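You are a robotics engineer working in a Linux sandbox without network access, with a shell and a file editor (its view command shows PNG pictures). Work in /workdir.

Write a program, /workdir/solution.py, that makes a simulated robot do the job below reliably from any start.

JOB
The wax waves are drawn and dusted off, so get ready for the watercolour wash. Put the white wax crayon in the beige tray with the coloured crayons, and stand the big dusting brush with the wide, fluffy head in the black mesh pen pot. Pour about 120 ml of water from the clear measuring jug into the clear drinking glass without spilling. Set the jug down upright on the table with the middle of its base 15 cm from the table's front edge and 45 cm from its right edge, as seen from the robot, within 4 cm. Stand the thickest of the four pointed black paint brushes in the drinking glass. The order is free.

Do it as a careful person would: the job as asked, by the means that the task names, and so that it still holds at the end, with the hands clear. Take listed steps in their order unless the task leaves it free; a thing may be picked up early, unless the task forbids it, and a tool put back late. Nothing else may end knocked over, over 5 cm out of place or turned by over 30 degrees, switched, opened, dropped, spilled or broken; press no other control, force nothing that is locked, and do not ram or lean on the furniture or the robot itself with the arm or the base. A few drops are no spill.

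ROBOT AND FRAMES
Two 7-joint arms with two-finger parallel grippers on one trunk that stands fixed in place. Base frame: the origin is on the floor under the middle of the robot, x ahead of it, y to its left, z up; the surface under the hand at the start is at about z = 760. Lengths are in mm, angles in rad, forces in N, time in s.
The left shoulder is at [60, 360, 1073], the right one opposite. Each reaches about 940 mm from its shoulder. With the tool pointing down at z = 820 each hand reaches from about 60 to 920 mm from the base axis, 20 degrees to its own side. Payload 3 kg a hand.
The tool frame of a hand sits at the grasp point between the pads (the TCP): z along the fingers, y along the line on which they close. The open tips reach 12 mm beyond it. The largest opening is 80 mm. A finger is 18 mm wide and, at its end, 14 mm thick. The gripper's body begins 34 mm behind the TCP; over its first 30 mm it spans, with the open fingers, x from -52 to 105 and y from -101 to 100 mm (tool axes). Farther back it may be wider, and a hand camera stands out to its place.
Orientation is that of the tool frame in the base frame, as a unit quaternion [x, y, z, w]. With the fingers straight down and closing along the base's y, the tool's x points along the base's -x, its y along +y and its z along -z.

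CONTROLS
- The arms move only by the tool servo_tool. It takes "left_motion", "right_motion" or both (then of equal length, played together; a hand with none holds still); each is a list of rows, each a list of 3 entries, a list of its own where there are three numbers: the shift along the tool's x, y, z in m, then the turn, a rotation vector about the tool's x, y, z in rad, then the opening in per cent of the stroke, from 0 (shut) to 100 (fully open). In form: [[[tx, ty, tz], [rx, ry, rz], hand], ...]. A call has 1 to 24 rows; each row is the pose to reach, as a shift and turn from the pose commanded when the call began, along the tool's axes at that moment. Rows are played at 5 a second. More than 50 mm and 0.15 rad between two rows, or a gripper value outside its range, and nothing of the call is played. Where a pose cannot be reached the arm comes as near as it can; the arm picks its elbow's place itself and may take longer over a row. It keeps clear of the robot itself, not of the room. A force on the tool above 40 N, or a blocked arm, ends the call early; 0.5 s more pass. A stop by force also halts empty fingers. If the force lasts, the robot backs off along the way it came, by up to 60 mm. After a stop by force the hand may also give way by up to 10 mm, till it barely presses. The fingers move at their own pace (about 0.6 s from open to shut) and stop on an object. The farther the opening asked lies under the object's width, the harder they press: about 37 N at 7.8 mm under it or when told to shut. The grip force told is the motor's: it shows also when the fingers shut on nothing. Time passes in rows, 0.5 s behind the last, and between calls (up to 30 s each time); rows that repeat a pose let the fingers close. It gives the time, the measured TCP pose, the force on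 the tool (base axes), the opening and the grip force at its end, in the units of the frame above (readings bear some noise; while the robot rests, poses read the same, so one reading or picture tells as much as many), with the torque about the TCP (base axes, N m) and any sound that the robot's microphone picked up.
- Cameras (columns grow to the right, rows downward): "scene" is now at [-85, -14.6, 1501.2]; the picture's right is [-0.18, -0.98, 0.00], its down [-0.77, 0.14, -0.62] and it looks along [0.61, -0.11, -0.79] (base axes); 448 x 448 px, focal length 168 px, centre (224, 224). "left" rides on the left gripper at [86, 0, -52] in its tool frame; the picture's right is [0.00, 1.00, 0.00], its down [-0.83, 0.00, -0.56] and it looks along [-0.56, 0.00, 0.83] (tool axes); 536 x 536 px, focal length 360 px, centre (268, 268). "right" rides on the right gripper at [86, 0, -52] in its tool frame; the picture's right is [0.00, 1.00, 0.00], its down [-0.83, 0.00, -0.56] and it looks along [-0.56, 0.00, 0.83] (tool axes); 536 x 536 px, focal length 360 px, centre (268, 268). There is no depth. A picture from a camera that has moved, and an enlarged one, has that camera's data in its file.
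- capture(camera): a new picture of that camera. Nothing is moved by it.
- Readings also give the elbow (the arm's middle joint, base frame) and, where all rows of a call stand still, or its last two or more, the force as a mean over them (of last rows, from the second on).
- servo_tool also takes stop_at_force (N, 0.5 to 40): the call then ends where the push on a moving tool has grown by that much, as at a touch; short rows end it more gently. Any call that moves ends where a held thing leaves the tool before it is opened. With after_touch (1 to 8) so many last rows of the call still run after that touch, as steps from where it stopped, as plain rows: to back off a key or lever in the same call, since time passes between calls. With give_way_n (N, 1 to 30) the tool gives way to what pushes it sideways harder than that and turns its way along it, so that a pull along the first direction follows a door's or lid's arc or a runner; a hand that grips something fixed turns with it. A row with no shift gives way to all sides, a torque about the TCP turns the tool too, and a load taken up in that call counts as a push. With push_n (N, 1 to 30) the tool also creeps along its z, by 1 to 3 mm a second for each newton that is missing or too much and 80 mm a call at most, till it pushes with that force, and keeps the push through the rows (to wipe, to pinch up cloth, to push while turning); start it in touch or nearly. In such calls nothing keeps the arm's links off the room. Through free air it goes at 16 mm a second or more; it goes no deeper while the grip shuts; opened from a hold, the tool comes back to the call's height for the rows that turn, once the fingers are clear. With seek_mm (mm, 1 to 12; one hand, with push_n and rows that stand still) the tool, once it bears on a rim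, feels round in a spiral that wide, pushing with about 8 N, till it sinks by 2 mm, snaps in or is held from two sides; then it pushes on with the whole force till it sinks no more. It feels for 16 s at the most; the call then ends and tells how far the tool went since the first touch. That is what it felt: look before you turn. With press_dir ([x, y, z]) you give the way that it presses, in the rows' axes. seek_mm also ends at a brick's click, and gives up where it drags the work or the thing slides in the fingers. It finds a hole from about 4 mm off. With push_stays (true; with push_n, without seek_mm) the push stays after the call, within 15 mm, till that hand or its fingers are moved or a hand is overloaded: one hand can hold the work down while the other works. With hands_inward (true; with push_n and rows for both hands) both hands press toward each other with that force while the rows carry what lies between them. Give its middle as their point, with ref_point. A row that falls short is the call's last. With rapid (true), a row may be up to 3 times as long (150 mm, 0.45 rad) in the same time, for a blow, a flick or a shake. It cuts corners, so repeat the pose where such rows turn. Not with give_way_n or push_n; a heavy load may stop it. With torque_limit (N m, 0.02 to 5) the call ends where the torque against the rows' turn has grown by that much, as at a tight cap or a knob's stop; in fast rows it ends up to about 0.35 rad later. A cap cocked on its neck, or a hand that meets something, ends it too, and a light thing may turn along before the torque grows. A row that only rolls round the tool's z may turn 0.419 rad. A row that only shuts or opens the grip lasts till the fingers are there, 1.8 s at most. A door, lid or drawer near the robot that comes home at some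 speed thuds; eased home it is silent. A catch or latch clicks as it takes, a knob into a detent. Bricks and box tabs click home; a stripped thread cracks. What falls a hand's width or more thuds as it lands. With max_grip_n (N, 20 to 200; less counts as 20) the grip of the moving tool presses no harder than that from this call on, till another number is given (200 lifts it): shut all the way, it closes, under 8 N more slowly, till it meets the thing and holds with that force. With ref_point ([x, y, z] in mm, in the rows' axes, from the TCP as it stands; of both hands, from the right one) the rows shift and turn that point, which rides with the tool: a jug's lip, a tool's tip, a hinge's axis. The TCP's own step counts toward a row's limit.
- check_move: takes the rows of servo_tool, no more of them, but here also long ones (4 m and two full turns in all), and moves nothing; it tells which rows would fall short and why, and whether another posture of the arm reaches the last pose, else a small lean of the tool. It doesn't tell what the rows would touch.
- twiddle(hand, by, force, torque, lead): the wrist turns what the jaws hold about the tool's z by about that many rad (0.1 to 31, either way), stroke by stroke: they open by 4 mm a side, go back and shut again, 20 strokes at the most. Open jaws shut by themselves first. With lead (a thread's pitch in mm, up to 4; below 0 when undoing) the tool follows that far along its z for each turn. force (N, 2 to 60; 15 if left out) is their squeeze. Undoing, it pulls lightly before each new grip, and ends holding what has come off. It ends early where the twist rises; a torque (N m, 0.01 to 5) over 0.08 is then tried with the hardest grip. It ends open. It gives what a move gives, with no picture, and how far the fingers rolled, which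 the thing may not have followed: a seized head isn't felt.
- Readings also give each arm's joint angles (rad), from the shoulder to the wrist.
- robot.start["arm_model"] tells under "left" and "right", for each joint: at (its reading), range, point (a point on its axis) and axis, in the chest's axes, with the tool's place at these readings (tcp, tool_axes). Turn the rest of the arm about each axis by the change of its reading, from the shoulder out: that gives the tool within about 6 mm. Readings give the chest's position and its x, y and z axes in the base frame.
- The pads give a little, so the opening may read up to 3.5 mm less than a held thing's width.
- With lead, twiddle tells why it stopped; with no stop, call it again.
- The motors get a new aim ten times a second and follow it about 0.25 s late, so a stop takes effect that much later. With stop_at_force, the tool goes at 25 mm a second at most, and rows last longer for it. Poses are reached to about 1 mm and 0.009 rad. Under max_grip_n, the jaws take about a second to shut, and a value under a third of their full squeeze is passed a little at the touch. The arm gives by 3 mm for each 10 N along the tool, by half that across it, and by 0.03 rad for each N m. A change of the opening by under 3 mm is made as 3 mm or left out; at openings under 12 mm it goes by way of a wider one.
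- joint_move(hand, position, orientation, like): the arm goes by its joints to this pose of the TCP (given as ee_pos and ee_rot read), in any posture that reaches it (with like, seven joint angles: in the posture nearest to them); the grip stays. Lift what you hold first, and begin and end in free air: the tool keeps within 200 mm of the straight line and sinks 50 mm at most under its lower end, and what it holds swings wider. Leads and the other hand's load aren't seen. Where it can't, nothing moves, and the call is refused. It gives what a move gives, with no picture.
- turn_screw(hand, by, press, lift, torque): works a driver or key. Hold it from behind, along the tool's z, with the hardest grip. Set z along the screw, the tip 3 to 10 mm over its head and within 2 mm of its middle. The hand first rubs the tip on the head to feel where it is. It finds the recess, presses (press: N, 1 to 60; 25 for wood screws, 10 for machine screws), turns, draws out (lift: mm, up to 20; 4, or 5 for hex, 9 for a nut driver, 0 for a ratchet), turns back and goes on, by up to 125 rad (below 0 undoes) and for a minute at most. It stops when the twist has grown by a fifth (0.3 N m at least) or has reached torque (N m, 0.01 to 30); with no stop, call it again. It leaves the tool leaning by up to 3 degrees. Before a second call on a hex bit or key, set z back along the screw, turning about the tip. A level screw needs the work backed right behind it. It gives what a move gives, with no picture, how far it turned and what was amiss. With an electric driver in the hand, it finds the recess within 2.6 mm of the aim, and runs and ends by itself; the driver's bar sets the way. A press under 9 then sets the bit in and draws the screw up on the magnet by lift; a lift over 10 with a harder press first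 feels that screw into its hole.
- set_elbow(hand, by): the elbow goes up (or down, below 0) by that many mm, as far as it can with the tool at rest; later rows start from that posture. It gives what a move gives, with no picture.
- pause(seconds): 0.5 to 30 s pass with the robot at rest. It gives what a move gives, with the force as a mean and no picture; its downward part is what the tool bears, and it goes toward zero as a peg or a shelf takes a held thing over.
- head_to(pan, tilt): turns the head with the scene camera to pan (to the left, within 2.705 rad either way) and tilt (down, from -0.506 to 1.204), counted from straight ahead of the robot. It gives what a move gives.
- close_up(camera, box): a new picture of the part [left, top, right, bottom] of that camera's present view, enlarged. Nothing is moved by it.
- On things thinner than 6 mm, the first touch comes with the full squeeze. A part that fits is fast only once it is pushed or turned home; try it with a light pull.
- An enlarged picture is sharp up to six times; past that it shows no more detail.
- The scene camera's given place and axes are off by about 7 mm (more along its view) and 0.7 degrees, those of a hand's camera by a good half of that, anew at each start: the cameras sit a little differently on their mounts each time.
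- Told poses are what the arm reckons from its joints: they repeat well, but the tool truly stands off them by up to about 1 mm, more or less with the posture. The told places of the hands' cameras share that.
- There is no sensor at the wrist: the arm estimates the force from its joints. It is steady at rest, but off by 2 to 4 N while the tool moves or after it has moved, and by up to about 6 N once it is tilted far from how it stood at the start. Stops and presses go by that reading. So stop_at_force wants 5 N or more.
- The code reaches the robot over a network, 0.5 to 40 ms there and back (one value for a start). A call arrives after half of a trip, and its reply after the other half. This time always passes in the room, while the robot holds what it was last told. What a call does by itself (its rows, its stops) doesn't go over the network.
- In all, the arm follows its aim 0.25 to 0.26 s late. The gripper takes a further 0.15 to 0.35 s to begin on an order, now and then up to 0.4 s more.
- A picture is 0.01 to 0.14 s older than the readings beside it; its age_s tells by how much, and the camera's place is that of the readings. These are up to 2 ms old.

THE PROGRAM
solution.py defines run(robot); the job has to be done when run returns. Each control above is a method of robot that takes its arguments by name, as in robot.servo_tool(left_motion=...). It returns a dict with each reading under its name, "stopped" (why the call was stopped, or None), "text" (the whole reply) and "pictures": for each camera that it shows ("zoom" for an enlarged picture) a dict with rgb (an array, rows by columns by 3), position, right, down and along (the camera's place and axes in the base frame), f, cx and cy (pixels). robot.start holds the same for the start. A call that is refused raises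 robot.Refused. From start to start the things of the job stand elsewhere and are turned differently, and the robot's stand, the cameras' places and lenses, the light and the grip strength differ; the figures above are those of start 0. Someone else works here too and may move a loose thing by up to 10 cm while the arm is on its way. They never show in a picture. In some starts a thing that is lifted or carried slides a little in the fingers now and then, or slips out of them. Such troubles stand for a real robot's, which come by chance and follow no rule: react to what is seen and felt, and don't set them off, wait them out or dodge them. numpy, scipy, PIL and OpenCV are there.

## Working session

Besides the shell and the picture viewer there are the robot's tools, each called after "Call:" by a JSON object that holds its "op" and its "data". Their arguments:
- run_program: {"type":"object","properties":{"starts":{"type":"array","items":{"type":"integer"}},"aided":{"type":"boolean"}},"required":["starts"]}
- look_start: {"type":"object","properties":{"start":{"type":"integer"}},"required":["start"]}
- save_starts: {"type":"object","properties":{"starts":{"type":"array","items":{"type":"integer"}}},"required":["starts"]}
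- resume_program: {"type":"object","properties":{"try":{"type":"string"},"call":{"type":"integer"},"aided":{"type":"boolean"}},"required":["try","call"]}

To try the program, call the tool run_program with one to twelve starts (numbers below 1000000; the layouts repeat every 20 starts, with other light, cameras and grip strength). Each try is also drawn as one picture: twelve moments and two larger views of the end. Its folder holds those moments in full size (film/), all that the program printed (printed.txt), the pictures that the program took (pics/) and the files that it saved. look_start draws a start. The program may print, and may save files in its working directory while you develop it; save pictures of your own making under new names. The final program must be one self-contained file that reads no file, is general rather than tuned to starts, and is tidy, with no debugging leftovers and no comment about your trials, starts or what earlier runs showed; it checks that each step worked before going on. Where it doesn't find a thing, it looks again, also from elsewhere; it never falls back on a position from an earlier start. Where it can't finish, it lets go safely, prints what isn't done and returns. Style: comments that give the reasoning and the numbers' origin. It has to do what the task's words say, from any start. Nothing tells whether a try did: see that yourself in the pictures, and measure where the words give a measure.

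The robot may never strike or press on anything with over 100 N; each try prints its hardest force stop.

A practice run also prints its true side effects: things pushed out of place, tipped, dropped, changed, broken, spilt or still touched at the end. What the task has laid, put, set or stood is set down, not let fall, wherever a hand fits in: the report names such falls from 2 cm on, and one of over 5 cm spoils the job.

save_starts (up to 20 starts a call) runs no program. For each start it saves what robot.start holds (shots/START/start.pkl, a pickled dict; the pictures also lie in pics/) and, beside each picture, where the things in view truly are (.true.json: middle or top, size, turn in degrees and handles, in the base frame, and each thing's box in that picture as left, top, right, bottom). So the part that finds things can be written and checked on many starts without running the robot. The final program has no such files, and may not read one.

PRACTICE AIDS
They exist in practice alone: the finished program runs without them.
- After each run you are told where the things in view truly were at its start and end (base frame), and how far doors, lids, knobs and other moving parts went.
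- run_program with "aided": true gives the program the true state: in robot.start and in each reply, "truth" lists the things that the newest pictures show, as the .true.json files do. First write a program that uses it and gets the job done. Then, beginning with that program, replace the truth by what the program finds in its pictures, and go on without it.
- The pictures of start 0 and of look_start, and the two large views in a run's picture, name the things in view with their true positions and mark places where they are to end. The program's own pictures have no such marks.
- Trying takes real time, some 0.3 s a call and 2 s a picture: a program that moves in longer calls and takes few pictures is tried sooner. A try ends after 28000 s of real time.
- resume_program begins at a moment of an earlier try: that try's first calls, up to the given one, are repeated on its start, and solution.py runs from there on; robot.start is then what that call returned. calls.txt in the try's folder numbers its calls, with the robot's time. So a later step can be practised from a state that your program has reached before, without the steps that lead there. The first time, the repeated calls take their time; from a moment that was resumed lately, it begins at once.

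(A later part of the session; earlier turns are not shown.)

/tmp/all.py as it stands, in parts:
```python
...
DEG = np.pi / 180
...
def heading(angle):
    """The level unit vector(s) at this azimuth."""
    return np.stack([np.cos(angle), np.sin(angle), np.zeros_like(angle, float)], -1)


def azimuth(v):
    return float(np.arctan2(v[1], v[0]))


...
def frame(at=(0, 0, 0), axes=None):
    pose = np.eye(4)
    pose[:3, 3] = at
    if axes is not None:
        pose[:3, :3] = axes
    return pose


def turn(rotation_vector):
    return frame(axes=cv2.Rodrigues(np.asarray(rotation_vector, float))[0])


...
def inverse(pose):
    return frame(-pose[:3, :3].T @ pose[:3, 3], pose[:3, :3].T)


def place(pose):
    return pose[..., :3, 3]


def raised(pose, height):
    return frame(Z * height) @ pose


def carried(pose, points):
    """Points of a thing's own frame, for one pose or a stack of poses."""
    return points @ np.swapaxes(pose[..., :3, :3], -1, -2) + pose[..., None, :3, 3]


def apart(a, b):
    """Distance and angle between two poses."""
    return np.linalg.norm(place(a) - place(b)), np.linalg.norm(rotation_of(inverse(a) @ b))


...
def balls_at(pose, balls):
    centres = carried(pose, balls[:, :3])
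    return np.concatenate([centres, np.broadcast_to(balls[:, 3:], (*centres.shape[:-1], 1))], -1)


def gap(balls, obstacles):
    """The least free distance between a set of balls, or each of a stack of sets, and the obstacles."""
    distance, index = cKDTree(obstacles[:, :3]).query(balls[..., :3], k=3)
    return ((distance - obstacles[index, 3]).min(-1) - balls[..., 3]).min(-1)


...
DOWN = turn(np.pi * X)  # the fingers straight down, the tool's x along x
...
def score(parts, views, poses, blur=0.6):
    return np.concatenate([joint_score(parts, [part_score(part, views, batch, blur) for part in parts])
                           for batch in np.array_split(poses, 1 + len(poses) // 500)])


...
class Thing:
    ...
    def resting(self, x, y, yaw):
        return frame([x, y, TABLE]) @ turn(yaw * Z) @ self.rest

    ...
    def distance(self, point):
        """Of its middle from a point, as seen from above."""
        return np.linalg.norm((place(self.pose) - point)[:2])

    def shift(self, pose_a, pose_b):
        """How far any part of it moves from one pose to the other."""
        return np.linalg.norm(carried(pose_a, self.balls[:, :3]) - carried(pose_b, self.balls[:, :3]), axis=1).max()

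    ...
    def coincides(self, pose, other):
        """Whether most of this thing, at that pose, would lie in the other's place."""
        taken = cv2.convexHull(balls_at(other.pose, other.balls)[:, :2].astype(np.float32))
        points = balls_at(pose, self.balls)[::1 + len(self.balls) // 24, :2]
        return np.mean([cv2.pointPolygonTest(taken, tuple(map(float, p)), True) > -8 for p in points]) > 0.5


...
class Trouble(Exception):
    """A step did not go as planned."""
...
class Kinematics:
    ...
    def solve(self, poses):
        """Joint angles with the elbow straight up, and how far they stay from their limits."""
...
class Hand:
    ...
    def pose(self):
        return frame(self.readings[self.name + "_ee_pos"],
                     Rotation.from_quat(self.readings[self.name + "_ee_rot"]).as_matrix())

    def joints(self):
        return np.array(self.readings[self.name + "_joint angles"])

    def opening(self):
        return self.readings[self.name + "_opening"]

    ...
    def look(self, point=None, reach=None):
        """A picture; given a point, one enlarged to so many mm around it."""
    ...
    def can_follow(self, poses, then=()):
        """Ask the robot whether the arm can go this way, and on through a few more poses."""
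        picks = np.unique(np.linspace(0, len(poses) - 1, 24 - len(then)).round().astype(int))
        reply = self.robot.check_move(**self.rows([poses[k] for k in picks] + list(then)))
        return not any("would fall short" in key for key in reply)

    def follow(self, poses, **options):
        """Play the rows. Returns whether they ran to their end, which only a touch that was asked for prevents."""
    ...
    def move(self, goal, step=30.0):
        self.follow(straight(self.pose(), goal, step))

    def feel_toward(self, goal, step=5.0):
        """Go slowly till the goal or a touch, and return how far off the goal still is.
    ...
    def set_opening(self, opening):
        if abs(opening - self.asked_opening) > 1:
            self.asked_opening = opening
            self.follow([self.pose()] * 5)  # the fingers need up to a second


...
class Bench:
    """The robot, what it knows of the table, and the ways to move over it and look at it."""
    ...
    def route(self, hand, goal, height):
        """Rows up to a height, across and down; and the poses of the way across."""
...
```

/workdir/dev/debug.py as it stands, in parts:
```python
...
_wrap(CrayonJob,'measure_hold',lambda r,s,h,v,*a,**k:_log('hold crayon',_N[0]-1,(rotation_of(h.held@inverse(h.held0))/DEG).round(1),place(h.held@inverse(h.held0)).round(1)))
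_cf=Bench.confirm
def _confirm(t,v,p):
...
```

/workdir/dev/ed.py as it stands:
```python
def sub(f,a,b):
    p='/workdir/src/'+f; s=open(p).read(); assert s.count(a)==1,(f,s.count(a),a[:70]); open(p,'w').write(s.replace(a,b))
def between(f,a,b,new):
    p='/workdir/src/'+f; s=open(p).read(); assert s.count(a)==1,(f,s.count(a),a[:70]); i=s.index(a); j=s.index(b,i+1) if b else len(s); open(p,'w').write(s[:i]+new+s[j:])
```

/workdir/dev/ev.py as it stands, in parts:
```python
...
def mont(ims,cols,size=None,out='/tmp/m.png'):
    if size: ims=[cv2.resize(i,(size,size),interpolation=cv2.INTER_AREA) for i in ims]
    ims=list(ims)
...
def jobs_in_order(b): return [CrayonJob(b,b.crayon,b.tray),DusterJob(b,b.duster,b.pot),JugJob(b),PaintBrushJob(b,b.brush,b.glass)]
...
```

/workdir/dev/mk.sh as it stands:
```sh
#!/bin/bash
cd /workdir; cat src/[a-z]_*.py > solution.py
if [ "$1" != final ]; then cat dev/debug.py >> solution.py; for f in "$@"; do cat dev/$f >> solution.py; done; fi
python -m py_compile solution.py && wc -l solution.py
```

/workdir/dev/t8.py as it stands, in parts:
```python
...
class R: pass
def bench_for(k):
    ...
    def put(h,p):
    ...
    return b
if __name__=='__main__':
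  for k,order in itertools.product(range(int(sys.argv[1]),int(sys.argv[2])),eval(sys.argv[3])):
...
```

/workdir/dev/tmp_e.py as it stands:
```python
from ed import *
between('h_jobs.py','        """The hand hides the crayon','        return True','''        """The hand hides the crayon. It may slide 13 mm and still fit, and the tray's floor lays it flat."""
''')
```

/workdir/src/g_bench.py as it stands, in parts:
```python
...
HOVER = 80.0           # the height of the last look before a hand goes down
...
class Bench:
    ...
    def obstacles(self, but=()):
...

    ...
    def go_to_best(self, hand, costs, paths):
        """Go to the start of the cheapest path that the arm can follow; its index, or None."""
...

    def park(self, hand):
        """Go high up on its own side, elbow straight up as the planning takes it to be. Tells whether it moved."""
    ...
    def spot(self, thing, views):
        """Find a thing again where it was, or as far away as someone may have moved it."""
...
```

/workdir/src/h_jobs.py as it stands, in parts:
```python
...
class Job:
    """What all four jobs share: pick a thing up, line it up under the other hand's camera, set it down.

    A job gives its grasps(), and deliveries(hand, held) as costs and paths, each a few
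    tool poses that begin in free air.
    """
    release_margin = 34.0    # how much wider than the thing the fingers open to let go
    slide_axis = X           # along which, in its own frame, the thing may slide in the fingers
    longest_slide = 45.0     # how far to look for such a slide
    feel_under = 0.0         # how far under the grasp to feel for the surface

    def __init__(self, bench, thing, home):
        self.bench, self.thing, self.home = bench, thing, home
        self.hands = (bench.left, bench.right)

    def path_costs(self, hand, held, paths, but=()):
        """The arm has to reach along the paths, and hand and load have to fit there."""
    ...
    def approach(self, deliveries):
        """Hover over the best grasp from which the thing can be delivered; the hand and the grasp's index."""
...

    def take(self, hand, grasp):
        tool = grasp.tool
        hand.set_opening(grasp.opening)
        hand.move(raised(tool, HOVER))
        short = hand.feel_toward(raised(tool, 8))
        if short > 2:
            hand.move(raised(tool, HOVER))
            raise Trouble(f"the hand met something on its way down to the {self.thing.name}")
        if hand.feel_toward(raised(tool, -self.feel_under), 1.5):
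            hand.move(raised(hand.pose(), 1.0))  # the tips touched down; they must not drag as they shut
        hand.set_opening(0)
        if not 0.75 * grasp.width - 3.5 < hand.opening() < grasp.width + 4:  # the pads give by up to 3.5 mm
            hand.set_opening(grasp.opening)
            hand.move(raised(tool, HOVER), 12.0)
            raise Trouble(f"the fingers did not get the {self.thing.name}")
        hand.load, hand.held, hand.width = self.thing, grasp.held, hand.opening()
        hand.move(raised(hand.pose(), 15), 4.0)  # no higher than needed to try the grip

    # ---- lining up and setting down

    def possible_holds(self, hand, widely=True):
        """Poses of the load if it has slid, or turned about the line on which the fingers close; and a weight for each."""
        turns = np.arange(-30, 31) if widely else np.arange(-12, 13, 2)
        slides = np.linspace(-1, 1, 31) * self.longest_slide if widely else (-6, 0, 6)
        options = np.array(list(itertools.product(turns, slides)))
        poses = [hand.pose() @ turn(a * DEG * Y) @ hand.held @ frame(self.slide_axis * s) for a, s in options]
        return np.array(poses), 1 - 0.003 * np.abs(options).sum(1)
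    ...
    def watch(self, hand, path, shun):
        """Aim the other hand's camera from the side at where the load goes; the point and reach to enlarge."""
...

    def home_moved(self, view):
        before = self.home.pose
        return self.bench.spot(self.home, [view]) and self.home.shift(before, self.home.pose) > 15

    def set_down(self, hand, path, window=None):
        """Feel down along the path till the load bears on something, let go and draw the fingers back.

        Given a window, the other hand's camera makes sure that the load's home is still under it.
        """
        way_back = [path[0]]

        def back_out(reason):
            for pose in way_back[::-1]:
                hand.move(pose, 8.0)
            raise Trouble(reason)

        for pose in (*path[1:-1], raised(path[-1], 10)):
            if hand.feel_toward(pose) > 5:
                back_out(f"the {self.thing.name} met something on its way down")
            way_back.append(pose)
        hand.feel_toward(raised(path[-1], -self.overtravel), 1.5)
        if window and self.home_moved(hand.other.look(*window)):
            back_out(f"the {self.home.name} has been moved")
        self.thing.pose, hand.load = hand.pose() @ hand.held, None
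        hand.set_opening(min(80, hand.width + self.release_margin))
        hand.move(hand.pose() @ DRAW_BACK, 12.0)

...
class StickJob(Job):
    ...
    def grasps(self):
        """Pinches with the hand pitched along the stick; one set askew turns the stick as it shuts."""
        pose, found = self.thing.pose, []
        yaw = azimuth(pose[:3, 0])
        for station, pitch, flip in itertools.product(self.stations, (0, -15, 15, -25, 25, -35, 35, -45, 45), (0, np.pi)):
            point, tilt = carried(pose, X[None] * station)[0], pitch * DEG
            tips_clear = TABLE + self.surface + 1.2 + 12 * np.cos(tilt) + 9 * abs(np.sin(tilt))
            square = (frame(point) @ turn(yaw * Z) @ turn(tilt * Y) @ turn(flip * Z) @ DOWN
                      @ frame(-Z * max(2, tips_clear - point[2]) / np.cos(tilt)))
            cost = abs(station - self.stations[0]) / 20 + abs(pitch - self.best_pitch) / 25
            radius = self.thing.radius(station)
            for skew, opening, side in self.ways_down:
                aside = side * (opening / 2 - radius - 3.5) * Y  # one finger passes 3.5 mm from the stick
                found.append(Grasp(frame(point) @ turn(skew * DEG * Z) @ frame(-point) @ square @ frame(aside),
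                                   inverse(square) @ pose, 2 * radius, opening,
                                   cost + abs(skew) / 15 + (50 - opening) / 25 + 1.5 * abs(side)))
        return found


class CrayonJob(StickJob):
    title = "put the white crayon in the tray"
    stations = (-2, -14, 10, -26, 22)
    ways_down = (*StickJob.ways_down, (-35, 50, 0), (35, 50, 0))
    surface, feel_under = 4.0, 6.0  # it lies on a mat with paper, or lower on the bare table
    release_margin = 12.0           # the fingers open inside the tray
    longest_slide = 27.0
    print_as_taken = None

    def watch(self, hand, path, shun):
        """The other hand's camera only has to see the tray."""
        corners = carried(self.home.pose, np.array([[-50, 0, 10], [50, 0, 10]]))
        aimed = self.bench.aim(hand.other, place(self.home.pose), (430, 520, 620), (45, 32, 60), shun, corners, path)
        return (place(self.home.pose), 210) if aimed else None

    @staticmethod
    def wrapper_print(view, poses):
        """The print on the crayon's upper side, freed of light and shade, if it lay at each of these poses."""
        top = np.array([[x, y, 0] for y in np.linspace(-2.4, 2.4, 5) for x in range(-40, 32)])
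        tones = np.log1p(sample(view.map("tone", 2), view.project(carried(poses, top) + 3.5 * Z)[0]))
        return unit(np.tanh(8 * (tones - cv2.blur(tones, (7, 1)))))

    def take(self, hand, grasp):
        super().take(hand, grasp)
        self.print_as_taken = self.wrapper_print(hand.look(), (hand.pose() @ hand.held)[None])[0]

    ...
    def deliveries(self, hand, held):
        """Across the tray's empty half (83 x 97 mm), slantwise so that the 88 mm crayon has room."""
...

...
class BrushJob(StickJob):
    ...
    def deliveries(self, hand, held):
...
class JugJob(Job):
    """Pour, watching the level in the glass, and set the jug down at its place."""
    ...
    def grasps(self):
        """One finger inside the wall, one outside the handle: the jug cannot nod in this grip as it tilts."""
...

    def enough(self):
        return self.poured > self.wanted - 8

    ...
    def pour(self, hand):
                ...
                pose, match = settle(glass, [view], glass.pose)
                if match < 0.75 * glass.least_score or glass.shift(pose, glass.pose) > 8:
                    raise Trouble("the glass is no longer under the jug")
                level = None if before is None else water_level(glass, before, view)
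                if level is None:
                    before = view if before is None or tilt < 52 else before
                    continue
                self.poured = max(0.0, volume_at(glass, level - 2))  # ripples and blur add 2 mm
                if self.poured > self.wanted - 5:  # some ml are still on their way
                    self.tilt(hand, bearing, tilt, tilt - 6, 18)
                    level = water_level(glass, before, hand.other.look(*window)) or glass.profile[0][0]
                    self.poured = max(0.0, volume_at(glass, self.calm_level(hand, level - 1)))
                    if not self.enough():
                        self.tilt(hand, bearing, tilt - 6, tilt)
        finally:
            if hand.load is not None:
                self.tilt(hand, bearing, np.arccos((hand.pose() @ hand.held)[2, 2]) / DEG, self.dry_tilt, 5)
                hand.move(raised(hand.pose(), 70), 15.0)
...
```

View /tmp/m.png

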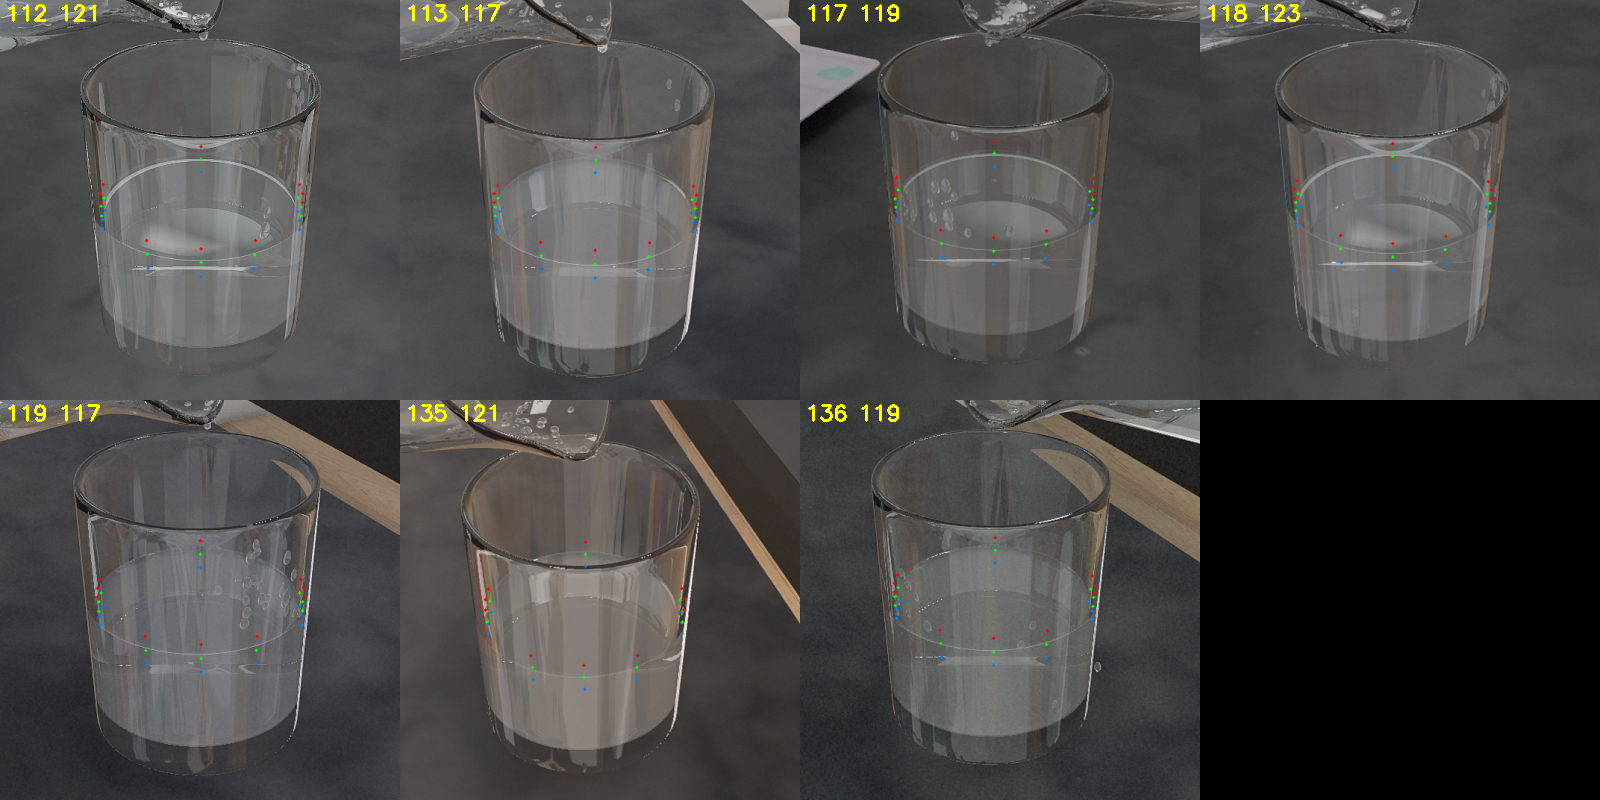

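```bash
cd /workdir/dev; cat > a.py <<'E'
from ed import *
sub('h_jobs.py','''                if self.poured > self.wanted - 5:  # some ml are still on their way
''','''                if self.enough():  # stop the flow and let the water calm down, to be sure
''')
between('h_jobs.py','''    def take(self, hand, grasp):
        tool = grasp.tool''','''    # ---- lining up and setting down''','''    def take(self, hand, grasp):
        tool = grasp.tool

        def back_out(reason):
            hand.set_opening(grasp.opening)
            hand.move(raised(tool, HOVER), 12.0)
            raise Trouble(reason)

        hand.set_opening(grasp.opening)
        hand.move(raised(tool, HOVER))
        if hand.feel_toward(raised(tool, 8)) > 2:
            back_out(f"the hand met something on its way down to the {self.thing.name}")
        if hand.feel_toward(raised(tool, -self.feel_under), 1.5):
            hand.move(raised(hand.pose(), 1.0))  # the tips touched down; they must not drag as they shut
        self.alarmed = not self.alarmed and self.just_moved(hand)  # twice in a row, it would be the view's fault
        if self.alarmed:
            back_out(f"the {self.thing.name} has been moved")
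        hand.set_opening(0)
        if not 0.75 * grasp.width - 3.5 < hand.opening() < grasp.width + 4:  # the pads give by up to 3.5 mm
            back_out(f"the fingers did not get the {self.thing.name}")
        hand.load, hand.held, hand.width = self.thing, grasp.held, hand.opening()
        hand.move(raised(hand.pose(), 15), 4.0)  # no higher than needed to try the grip

''')
sub('h_jobs.py','''        self.hands = (bench.left, bench.right)
''','''        self.hands = (bench.left, bench.right)
        self.alarmed = False
''')
sub('h_jobs.py','''    A job gives its grasps(), and deliveries(hand, held) as costs and paths, each a few
    tool poses that begin in free air.''','''    A job gives its grasps(); just_moved(hand), the last look before the fingers shut; and
    deliveries(hand, held) as costs and paths, each a few tool poses that begin in free air.''')
sub('h_jobs.py','''    def home_moved(self, view):
        before = self.home.pose
        return self.bench.spot(self.home, [view]) and self.home.shift(before, self.home.pose) > 15

''','')
sub('h_jobs.py','self.home_moved(hand.other.look(*window))','self.bench.has_moved(self.home, hand.other.look(*window))')
sub('g_bench.py','''    @staticmethod
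    def confirm(''','''    def has_moved(self, thing, view):
        before = place(thing.pose)
        return self.spot(thing, [view]) and thing.distance(before) > 14  # more than a view from the side errs

    @staticmethod
    def confirm(''')
sub('h_jobs.py','''        return found

''','''        return found

    def just_moved(self, hand):
        """Moved lengthwise, a stick would still fill the fingers, and only a picture tells."""
        slides = np.arange(-110, 111, 2)
        scores = score(self.thing.parts, [hand.look()], np.array([self.thing.pose @ frame(s * X) for s in slides]), 1.5)
        return scores[np.abs(slides) < 15].max() < 0.85 * scores.max()

''')
sub('h_jobs.py','''    def enough(self):''','''    def just_moved(self, hand):
        return self.bench.has_moved(self.thing, hand.other.look())

    def enough(self):''')
E
python a.py
sed -i "s/^_cf=Bench.confirm/for _c in (StickJob,JugJob): _wrap(_c,'just_moved',lambda r,s,h:_log('just_moved',s.thing.name,_N[0]-1,r))\n_cf=Bench.confirm/" debug.py
cat > t14.py <<'E'
"""offline planning on shuffled layouts"""
from t8 import *
B=[bench_for(k) for k in range(20)]
REL=[[inverse(b.corner)@t.pose for t in b.things] for b in B]
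def shuffled(seed):
    rng=np.random.default_rng(seed); b=bench_for(int(rng.integers(20)))
    while True:
        for i,t in enumerate(b.things):
            p=b.corner@REL[rng.integers(20)][i]
            t.pose=t.resting(*(place(p)[:2]+(rng.normal(0,12,2) if t is not b.crayon else 0)),azimuth(p[:3,0])+(rng.uniform(-3,3) if t is b.jug else 0))
        if min(gap(balls_at(t.pose,t.balls),b.obstacles([t])) for t in b.things)>20 and b.glass.distance(carried(b.corner,JugJob.goal[None])[0])>130 and not any(t.coincides(t.pose,b.tray) for t in b.things[1:]): return b
def plan(b,j):
    b.last.clear(); h,i=j.approach(j.deliveries)
    if h is None:
        h,i=j.approach(j.free_places)
        return False,'NONE' if h is None else 'RELOC'
    g=j.grasps()[i]; tool,held=g.tool,g.held; b.put(h,raised(tool,15)); h.load,h.held=j.thing,held; out=f'{h.name[0]}{b.last[-1]}'
    def go(deliv,watch):
        for _ in range(2):
            c,p=deliv(h,held); i=b.go_to_best(h,c,p)
            if i is not None: return p[i],f' {b.last[-1]}'+(f' w{b.last[-1]}' if watch(h,p[i],lambda x:0) else ' NOWATCH')
            b.park(h.other)
        return None,' NODELIV'
    p,o=go(j.deliveries,j.watch_glass if j.thing is b.jug else j.watch); out+=o
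    if p is not None and j.thing is b.jug: b.park(h.other); p,o=go(j.places,j.watch); out+=o
    h.load=None
    if p is None: b.put(h,raised(tool,150)); return False,out
    j.thing.pose=p[-1]@held; b.put(h,raised(p[-1]@frame(-55*Z),90)); return True,out
if __name__=='__main__':
  for seed in range(int(sys.argv[1]),int(sys.argv[2])):
    b=shuffled(seed); js=jobs_in_order(b); r=[plan(b,j) for j in js]; r+=[plan(b,j) for j,x in zip(js,r) if not x[0]]
    print(seed,' | '.join(x[1] for x in r),flush=True)
E
(python t14.py 0 60 > /tmp/p1.txt 2>&1 &) ; timeout 560 python t14.py 60 120 > /tmp/p2.txt 2>&1; cat /tmp/p1.txt /tmp/p2.txt | wc -l; cat /tmp/p1.txt /tmp/p2.txt | grep -E "[A-Z]"
```

```text
112
2 l1.3 0.0 w0.7 | RELOC | r0.2 0.0 w0.4 0.1 w4.5 | l0.4 0.0 w2.7 | RELOC
4 l0.8 0.1 w3.6 | RELOC | r0.0 0.0 w0.3 0.0 w5.1 | l0.0 0.0 w1.7 | RELOC
5 l1.0 0.0 w4.1 | RELOC | r0.1 0.0 w0.3 0.2 w5.1 | l0.3 0.0 w1.9 | RELOC
14 l1.1 0.0 w5.3 | l2.4 0.2 w2.9 | NONE | l0.0 0.0 w2.9 | NONE
17 l0.7 0.1 w0.9 | RELOC | r0.1 0.0 w0.2 0.0 w3.9 | RELOC | RELOC | RELOC
33 l1.3 0.0 w3.3 | RELOC | NONE | l0.2 0.2 w1.7 | RELOC | NONE
38 l2.0 0.8 w1.2 | RELOC | NONE | l0.0 0.0 w2.4 | RELOC | NONE
41 l1.2 0.2 w4.3 | r8.9 NODELIV | r0.4 0.0 w0.2 0.2 w5.1 | l0.5 0.0 w1.7 | r8.9 NODELIV
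50 l0.6 0.0 w2.5 | l3.5 0.1 w3.0 | NONE | l2.9 0.1 w2.2 | NONE
67 l1.4 0.0 w4.7 | l2.6 0.4 w2.9 | NONE | l0.6 0.0 w2.1 | NONE
68 l0.9 0.3 w0.9 | RELOC | r0.1 0.0 w0.3 0.1 w5.1 | l0.0 0.0 w1.7 | NONE
74 l1.1 0.0 w4.1 | RELOC | r0.1 0.0 w0.4 0.2 w5.4 | l1.4 0.0 w2.5 | RELOC
98 l1.0 0.0 w4.9 | l2.2 2.2 w2.9 | NONE | l0.0 0.0 w1.7 | NONE
100 l0.6 0.0 w3.4 | l0.1 0.1 w3.0 | NONE | l3.4 0.0 w1.7 | NONE
112 l0.7 0.7 w4.5 | l4.1 0.3 w2.9 | NONE | l2.0 0.0 w2.3 | NONE
113 l0.9 0.1 w4.3 | NONE | r0.2 0.0 w0.5 0.1 w4.5 | l2.8 0.5 w0.9 | RELOC
114 l1.4 0.0 w6.8 | NONE | r1.1 0.0 w0.4 0.2 w5.4 | l0.0 0.0 w2.9 | l7.8 3.9 w1.2
116 l1.3 0.3 w4.0 | l1.7 0.4 w2.9 | NONE | l0.0 0.0 w1.8 | NONE
```

```bash
cd /workdir/dev; cat > a.py <<'E'
from t14 import *
def info(b):
    r=place(inverse(b.jug.pose)@b.glass.pose)[:2]; return f'jug {place(b.jug.pose)[:2].round(0)} yaw {azimuth(b.jug.pose[:3,0])/DEG:.0f} glass in jug frame {r.round(0)} d {np.linalg.norm(r):.0f}'
print('real', sorted(int(b.glass.distance(place(b.jug.pose))) for b in B))
print('real glass-goal', sorted(int(b.glass.distance(carried(b.corner,JugJob.goal[None])[0])) for b in B))
for s in (14,33,38,50,67,98,100,112,116): print(s,info(shuffled(s)))
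def pic(b):
    im=np.full((450,600,3),255,'u1')
    for t in b.things:
        for x,y,z,r in balls_at(t.pose,t.balls): cv2.circle(im,(int(300-y*.6),int(540-x*.6)),max(1,int(r*.6)),(0,0,0) if z<800 else (200,0,0),-1)
    return im
mont([pic(shuffled(s)) for s in (2,4,5,17,41,68,74,113,114)],3)
E
python a.py
```

```text
real [187, 212, 222, 238, 261, 272, 274, 276, 284, 289, 295, 305, 316, 323, 330, 338, 349, 352, 359, 419]
real glass-goal [209, 214, 239, 259, 262, 262, 265, 266, 268, 271, 273, 277, 285, 301, 309, 329, 337, 355, 377, 475]
14 jug [ 394. -411.] yaw 166 glass in jug frame [  69. -299.] d 307
33 jug [ 401. -319.] yaw -141 glass in jug frame [-169.  -81.] d 188
38 jug [ 302. -351.] yaw -155 glass in jug frame [-179. -294.] d 345
50 jug [ 309. -343.] yaw -95 glass in jug frame [-254.   49.] d 258
67 jug [ 308. -269.] yaw 180 glass in jug frame [-109. -271.] d 293
98 jug [ 348. -270.] yaw -111 glass in jug frame [-431. -129.] d 449
100 jug [ 376. -315.] yaw -104 glass in jug frame [-243.   10.] d 243
112 jug [ 403. -433.] yaw -151 glass in jug frame [ -99. -378.] d 391
116 jug [ 309. -363.] yaw -125 glass in jug frame [-297. -141.] d 329
```

View /tmp/m.png

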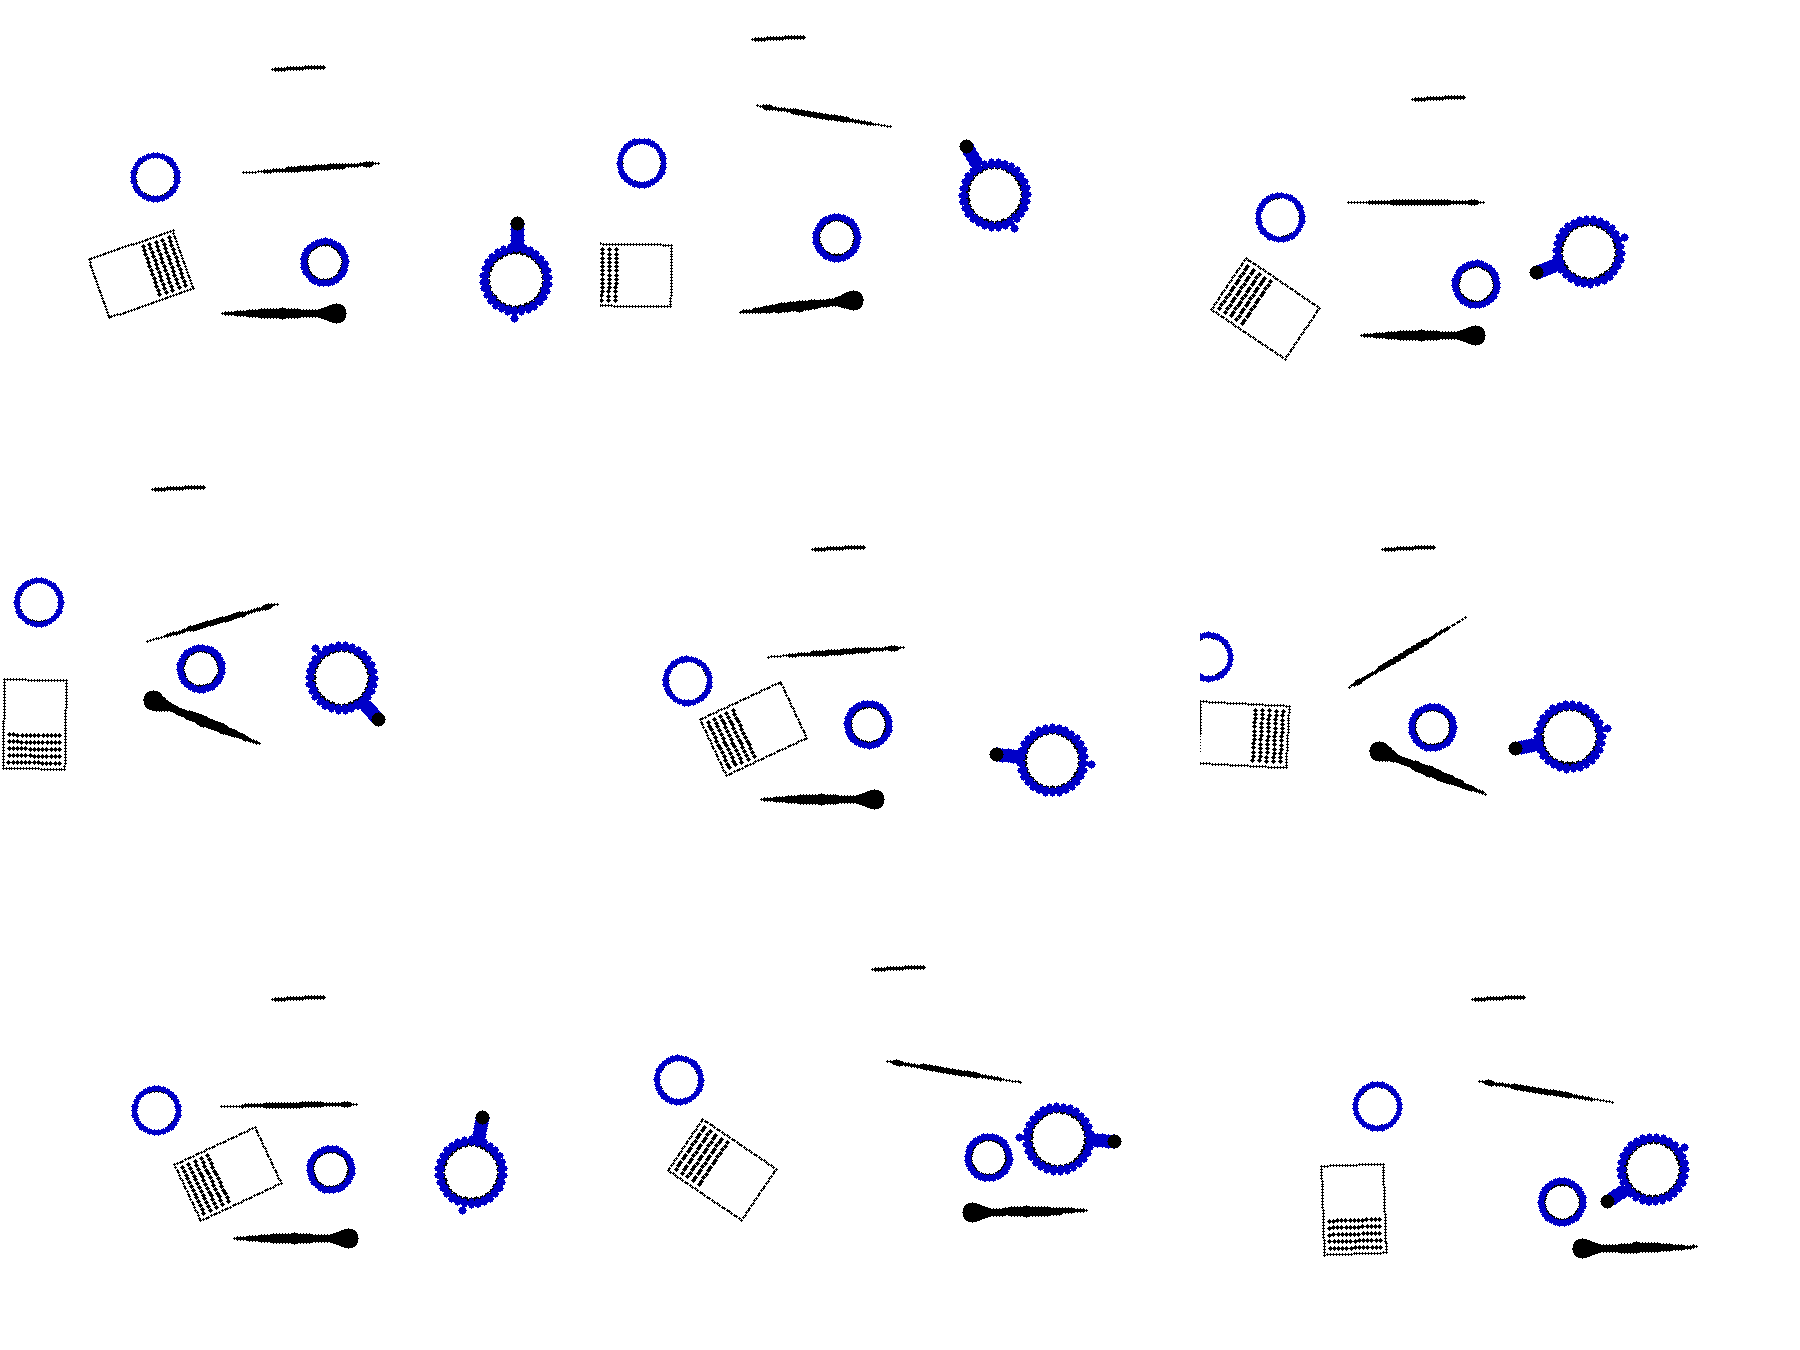

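```bash
cd /workdir/dev; cat > x2.py <<'E'

def run(robot):
    b=Bench(robot); h=b.right; b.park(b.left); b.park(h)
    print(h.arm.limits.round(2).tolist())
    sh=h.arm.points[0]
    for d in (290,270,250,230,210,190,170):
        out=''
        for bearing in (-20,20):
            for yaw in (90,135,180,225,270,0):
                p=frame(sh*[1,1,0]+heading(bearing*DEG)*d+Z*876)@turn((yaw+bearing)*DEG*Z)@DOWN
                rows,_=b.route(h,raised(p,80),170)
                out+=' '+'-+'[h.can_follow(rows,[raised(p,40),p])]
            q,m=h.arm.solve(p[None]); out+=f' j4 {q[0,3]:.2f} m{m[0]:.2f} |'
        print(d,out)
    for d in (290,260,240,220,200):
        p=frame(sh*[1,1,0]+heading(-20*DEG)*d+Z*876)@turn(250*DEG*Z)@DOWN
        rows,_=b.route(h,p,0 if d<290 else 170)
        if d in (220,200): print(robot.check_move(**h.rows([p]))['text'][:500])
        try: h.follow(rows)
        except Trouble as e: print(e)
        print(d,h.joints().round(2),h.readings['right_elbow'],np.round(apart(h.pose(),p),2))
E
./mk.sh x2.py
```

```text
1796 solution.py
```

Call:
{"op": "run_program", "data": {"starts": [10], "aided": true}}

```text
start 10: the program ran to its end; ended at 18 s after 95 calls; force stops 0; side effects: none; picture: runs/021_start10/film.png
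truly, at the start (base frame, mm): white wax crayon middle [786.0, 155.0, 768.0], turned 93.0 degrees; crayon tray top [460.0, 413.0, 762.0], turned 109.0 degrees; soft dusting brush middle [386.0, 35.0, 770.0], turned -94.0 degrees; pen pot top [590.0, 390.0, 764.0], turned -90.0 degrees; measuring jug middle [527.0, -132.0, 832.0], turned 87.0 degrees; brush glass middle [543.0, 170.0, 806.0], turned 17.0 degrees; front of the craft table top [455.0, 100.0, 760.0], turned -90.0 degrees; thick paint brush middle [620.0, 199.0, 766.0], turned -90.0 degrees; pen pot middle [590.0, 390.0, 809.0], turned -90.0 degrees; blue wax crayon middle [470.0, 385.0, 766.0], turned -160.0 degrees; green wax crayon middle [466.0, 396.0, 766.0], turned -161.0 degrees; red wax crayon middle [474.0, 374.0, 766.0], turned -161.0 degrees; orange wax crayon middle [477.0, 363.0, 766.0], turned -160.0 degrees; yellow wax crayon middle [481.0, 353.0, 766.0], turned -161.0 degrees; crayon tray middle [460.0, 413.0, 769.0], turned 109.0 degrees; mixing flap middle [668.0, -71.0, 771.0], turned to 180.0 degrees (shut 0.0, open 180.0)
truly, at the end (base frame, mm): white wax crayon middle [786.0, 155.0, 768.0], turned 93.0 degrees; crayon tray top [460.0, 413.0, 762.0], turned 109.0 degrees; soft dusting brush middle [386.0, 35.0, 770.0], turned -94.0 degrees; pen pot top [590.0, 390.0, 764.0], turned -90.0 degrees; measuring jug middle [527.0, -132.0, 832.0], turned 87.0 degrees; brush glass middle [543.0, 170.0, 806.0], turned 17.0 degrees; front of the craft table top [455.0, 100.0, 760.0], turned -90.0 degrees; thick paint brush middle [620.0, 199.0, 766.0], turned -90.0 degrees; roll of paper tape middle [645.0, -410.0, 766.0], turned -90.0 degrees; crayon tray middle [460.0, 413.0, 769.0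], turned 109.0 degrees; green wax crayon middle [466.0, 396.0, 766.0], turned -161.0 degrees; pen pot middle [590.0, 390.0, 809.0], turned -90.0 degrees; blue wax crayon middle [470.0, 385.0, 766.0], turned -160.0 degrees; red wax crayon middle [474.0, 374.0, 766.0], turned -161.0 degrees; orange wax crayon middle [477.0, 363.0, 766.0], turned -160.0 degrees; yellow wax crayon middle [481.0, 353.0, 766.0], turned -161.0 degrees
truly, parts that move: mixing flap turns from 0 (shut) to 180 (open) degrees: 180 at the start, 180 to 180 on the way, 180 at the end
[[-2.86, 2.86], [-1.73, 1.73], [-2.86, 2.86], [0.5, 3.04], [-2.86, 2.86], [0.1, 3.12], [-3.65, 2.08]]
290  + + + + + + j4 3.07 m-0.10 | + + + + + + j4 3.07 m-0.10 |
270  + + + + + - j4 3.13 m-0.28 | + + + + + - j4 3.13 m-0.28 |
250  - - - - - - j4 3.19 m-0.47 | - - - - - - j4 3.19 m-0.47 |
230  - - - - - - j4 3.26 m-0.66 | - - - - - - j4 3.26 m-0.66 |
210  - - - - - - j4 3.32 m-0.85 | - - - - - - j4 3.32 m-0.85 |
190  - - - - - - j4 3.39 m-1.06 | - - - - - - j4 3.39 m-1.06 |
170  - - - - - - j4 3.47 m-1.30 | - - - - - - j4 3.47 m-1.30 |
290 [ 0.25 -0.44 -0.81  3.03 -0.66  0.53 -1.13] [-5.9, -438.0, 1383.1] [0.22 0.  ]
the right arm fell short
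260 [ 0.45 -0.64 -1.11  3.03 -0.99  0.7  -0.93] [-52.9, -496.1, 1348.3] [17.69  0.  ]
the right arm fell short
240 [ 0.45 -0.64 -1.11  3.03 -0.98  0.7  -0.93] [-51.9, -496.0, 1347.9] [37.86  0.  ]
right hand would fall short: row 1 (row 1: the arm would meet the robot's body; short by 58.0 mm and 0.0 rad; another posture of the arm reaches the last pose)
the right arm fell short
220 [ 0.45 -0.64 -1.11  3.03 -0.98  0.7  -0.93] [-51.9, -496.0, 1347.9] [57.82  0.  ]
right hand would fall short: row 1 (row 1: the arm would meet the robot's body; short by 78.0 mm and 0.0 rad; another posture of the arm reaches the last pose)
the right arm fell short
200 [ 0.45 -0.64 -1.11  3.03 -0.98  0.7  -0.93] [-51.9, -496.0, 1347.9] [77.82  0.  ]
```

```bash
cd /workdir/dev; cat > a.py <<'E'
from t14 import *
for k,b in enumerate(B):
    tcp=carried(b.jug.pose,np.array([[79.,0,116]]))[0]; rel=lambda t:(inverse(b.corner)@t.pose)
    print(k,place(b.corner)[:2],int(np.linalg.norm((tcp-b.right.arm.points[0])[:2])),' '.join(f'{t.name[:4]}({rel(t)[0,3]:.0f},{rel(t)[1,3]:.0f},{azimuth(t.pose[:3,0])/DEG:.0f})' for t in b.things[:6]), int(min(gap(balls_at(t.pose,t.balls),b.obstacles([t])) for t in b.things)))
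E
python a.py
```

```text
0 [ 320. -650.] 408 tray(149,871,151) pen (270,1040,-90) jug(144,364,-87) glas(114,716,-30) dust(26,889,-92) thic(312,736,81) 24
1 [ 270. -700.] 423 tray(124,1097,-124) pen (270,1040,-90) jug(99,505,5) glas(118,924,85) dust(43,687,112) thic(265,738,-74) 35
2 [ 320. -700.] 437 tray(190,857,-79) pen (270,1040,-90) jug(188,546,-113) glas(34,786,-6) dust(61,986,91) thic(285,830,86) 20
3 [ 270. -800.] 375 tray(74,1072,-69) pen (258,1053,-165) jug(120,491,72) glas(207,754,32) dust(77,759,68) thic(292,791,-86) 44
4 [ 220. -750.] 327 tray(126,790,-40) pen (255,1151,104) jug(223,526,-155) glas(41,635,106) dust(109,1034,-12) thic(317,817,73) 80
5 [ 320. -800.] 403 tray(127,1037,66) pen (270,1040,-90) jug(82,473,-39) glas(161,787,151) dust(42,815,104) thic(283,766,75) 34
6 [ 270. -750.] 480 tray(201,875,80) pen (270,1040,-90) jug(192,374,6) glas(221,679,-146) dust(40,987,73) thic(300,849,-90) 30
7 [ 270. -650.] 321 tray(198,926,-99) pen (259,1084,86) jug(128,464,170) glas(173,735,-166) dust(27,770,-84) thic(299,720,-105) 48
8 [ 270. -800.] 325 tray(88,1076,104) pen (268,1139,-175) jug(108,376,85) glas(162,721,32) dust(27,852,87) thic(271,675,-75) 36
9 [ 270. -650.] 514 tray(145,1069,87) pen (261,999,96) jug(208,433,44) glas(141,715,18) dust(60,830,-90) thic(282,699,81) 24
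10 [ 320. -650.] 553 tray(140,1063,109) pen (270,1040,-90) jug(206,504,87) glas(223,820,17) dust(66,685,-94) thic(300,849,-90) 20
11 [ 370. -750.] 539 tray(69,1043,-91) pen (272,1065,92) jug(195,515,94) glas(113,721,-173) dust(24,728,87) thic(300,849,-90) 42
12 [ 320. -600.] 573 tray(151,940,99) pen (270,1040,-90) jug(152,530,64) glas(129,716,-101) dust(29,828,82) thic(308,809,-85) 38
13 [ 270. -700.] 388 tray(196,873,-73) pen (259,1067,-15) jug(85,437,30) glas(175,658,-22) dust(31,700,-92) thic(311,814,-89) 36
14 [ 370. -600.] 594 tray(195,884,15) pen (270,1040,-90) jug(247,606,-168) glas(34,758,14) dust(53,584,91) thic(300,849,-90) 12
15 [ 220. -750.] 372 tray(219,857,-87) pen (270,1040,-90) jug(158,441,-46) glas(99,707,1) dust(45,942,69) thic(300,849,-90) 19
16 [ 320. -800.] 411 tray(61,1058,-1) pen (266,1051,-172) jug(228,447,167) glas(136,727,-170) dust(60,830,-90) thic(272,709,115) 22
17 [ 320. -800.] 309 tray(132,1054,2) pen (269,1126,83) jug(123,383,177) glas(205,704,101) dust(60,830,-90) thic(268,908,-88) 24
18 [ 320. -700.] 407 tray(126,1093,75) pen (262,1023,-76) jug(66,385,15) glas(155,712,113) dust(68,810,94) thic(291,817,121) 39
19 [ 320. -700.] 381 tray(176,924,-65) pen (258,1080,104) jug(83,398,-61) glas(152,751,-135) dust(36,886,-84) thic(321,719,91) 44
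```

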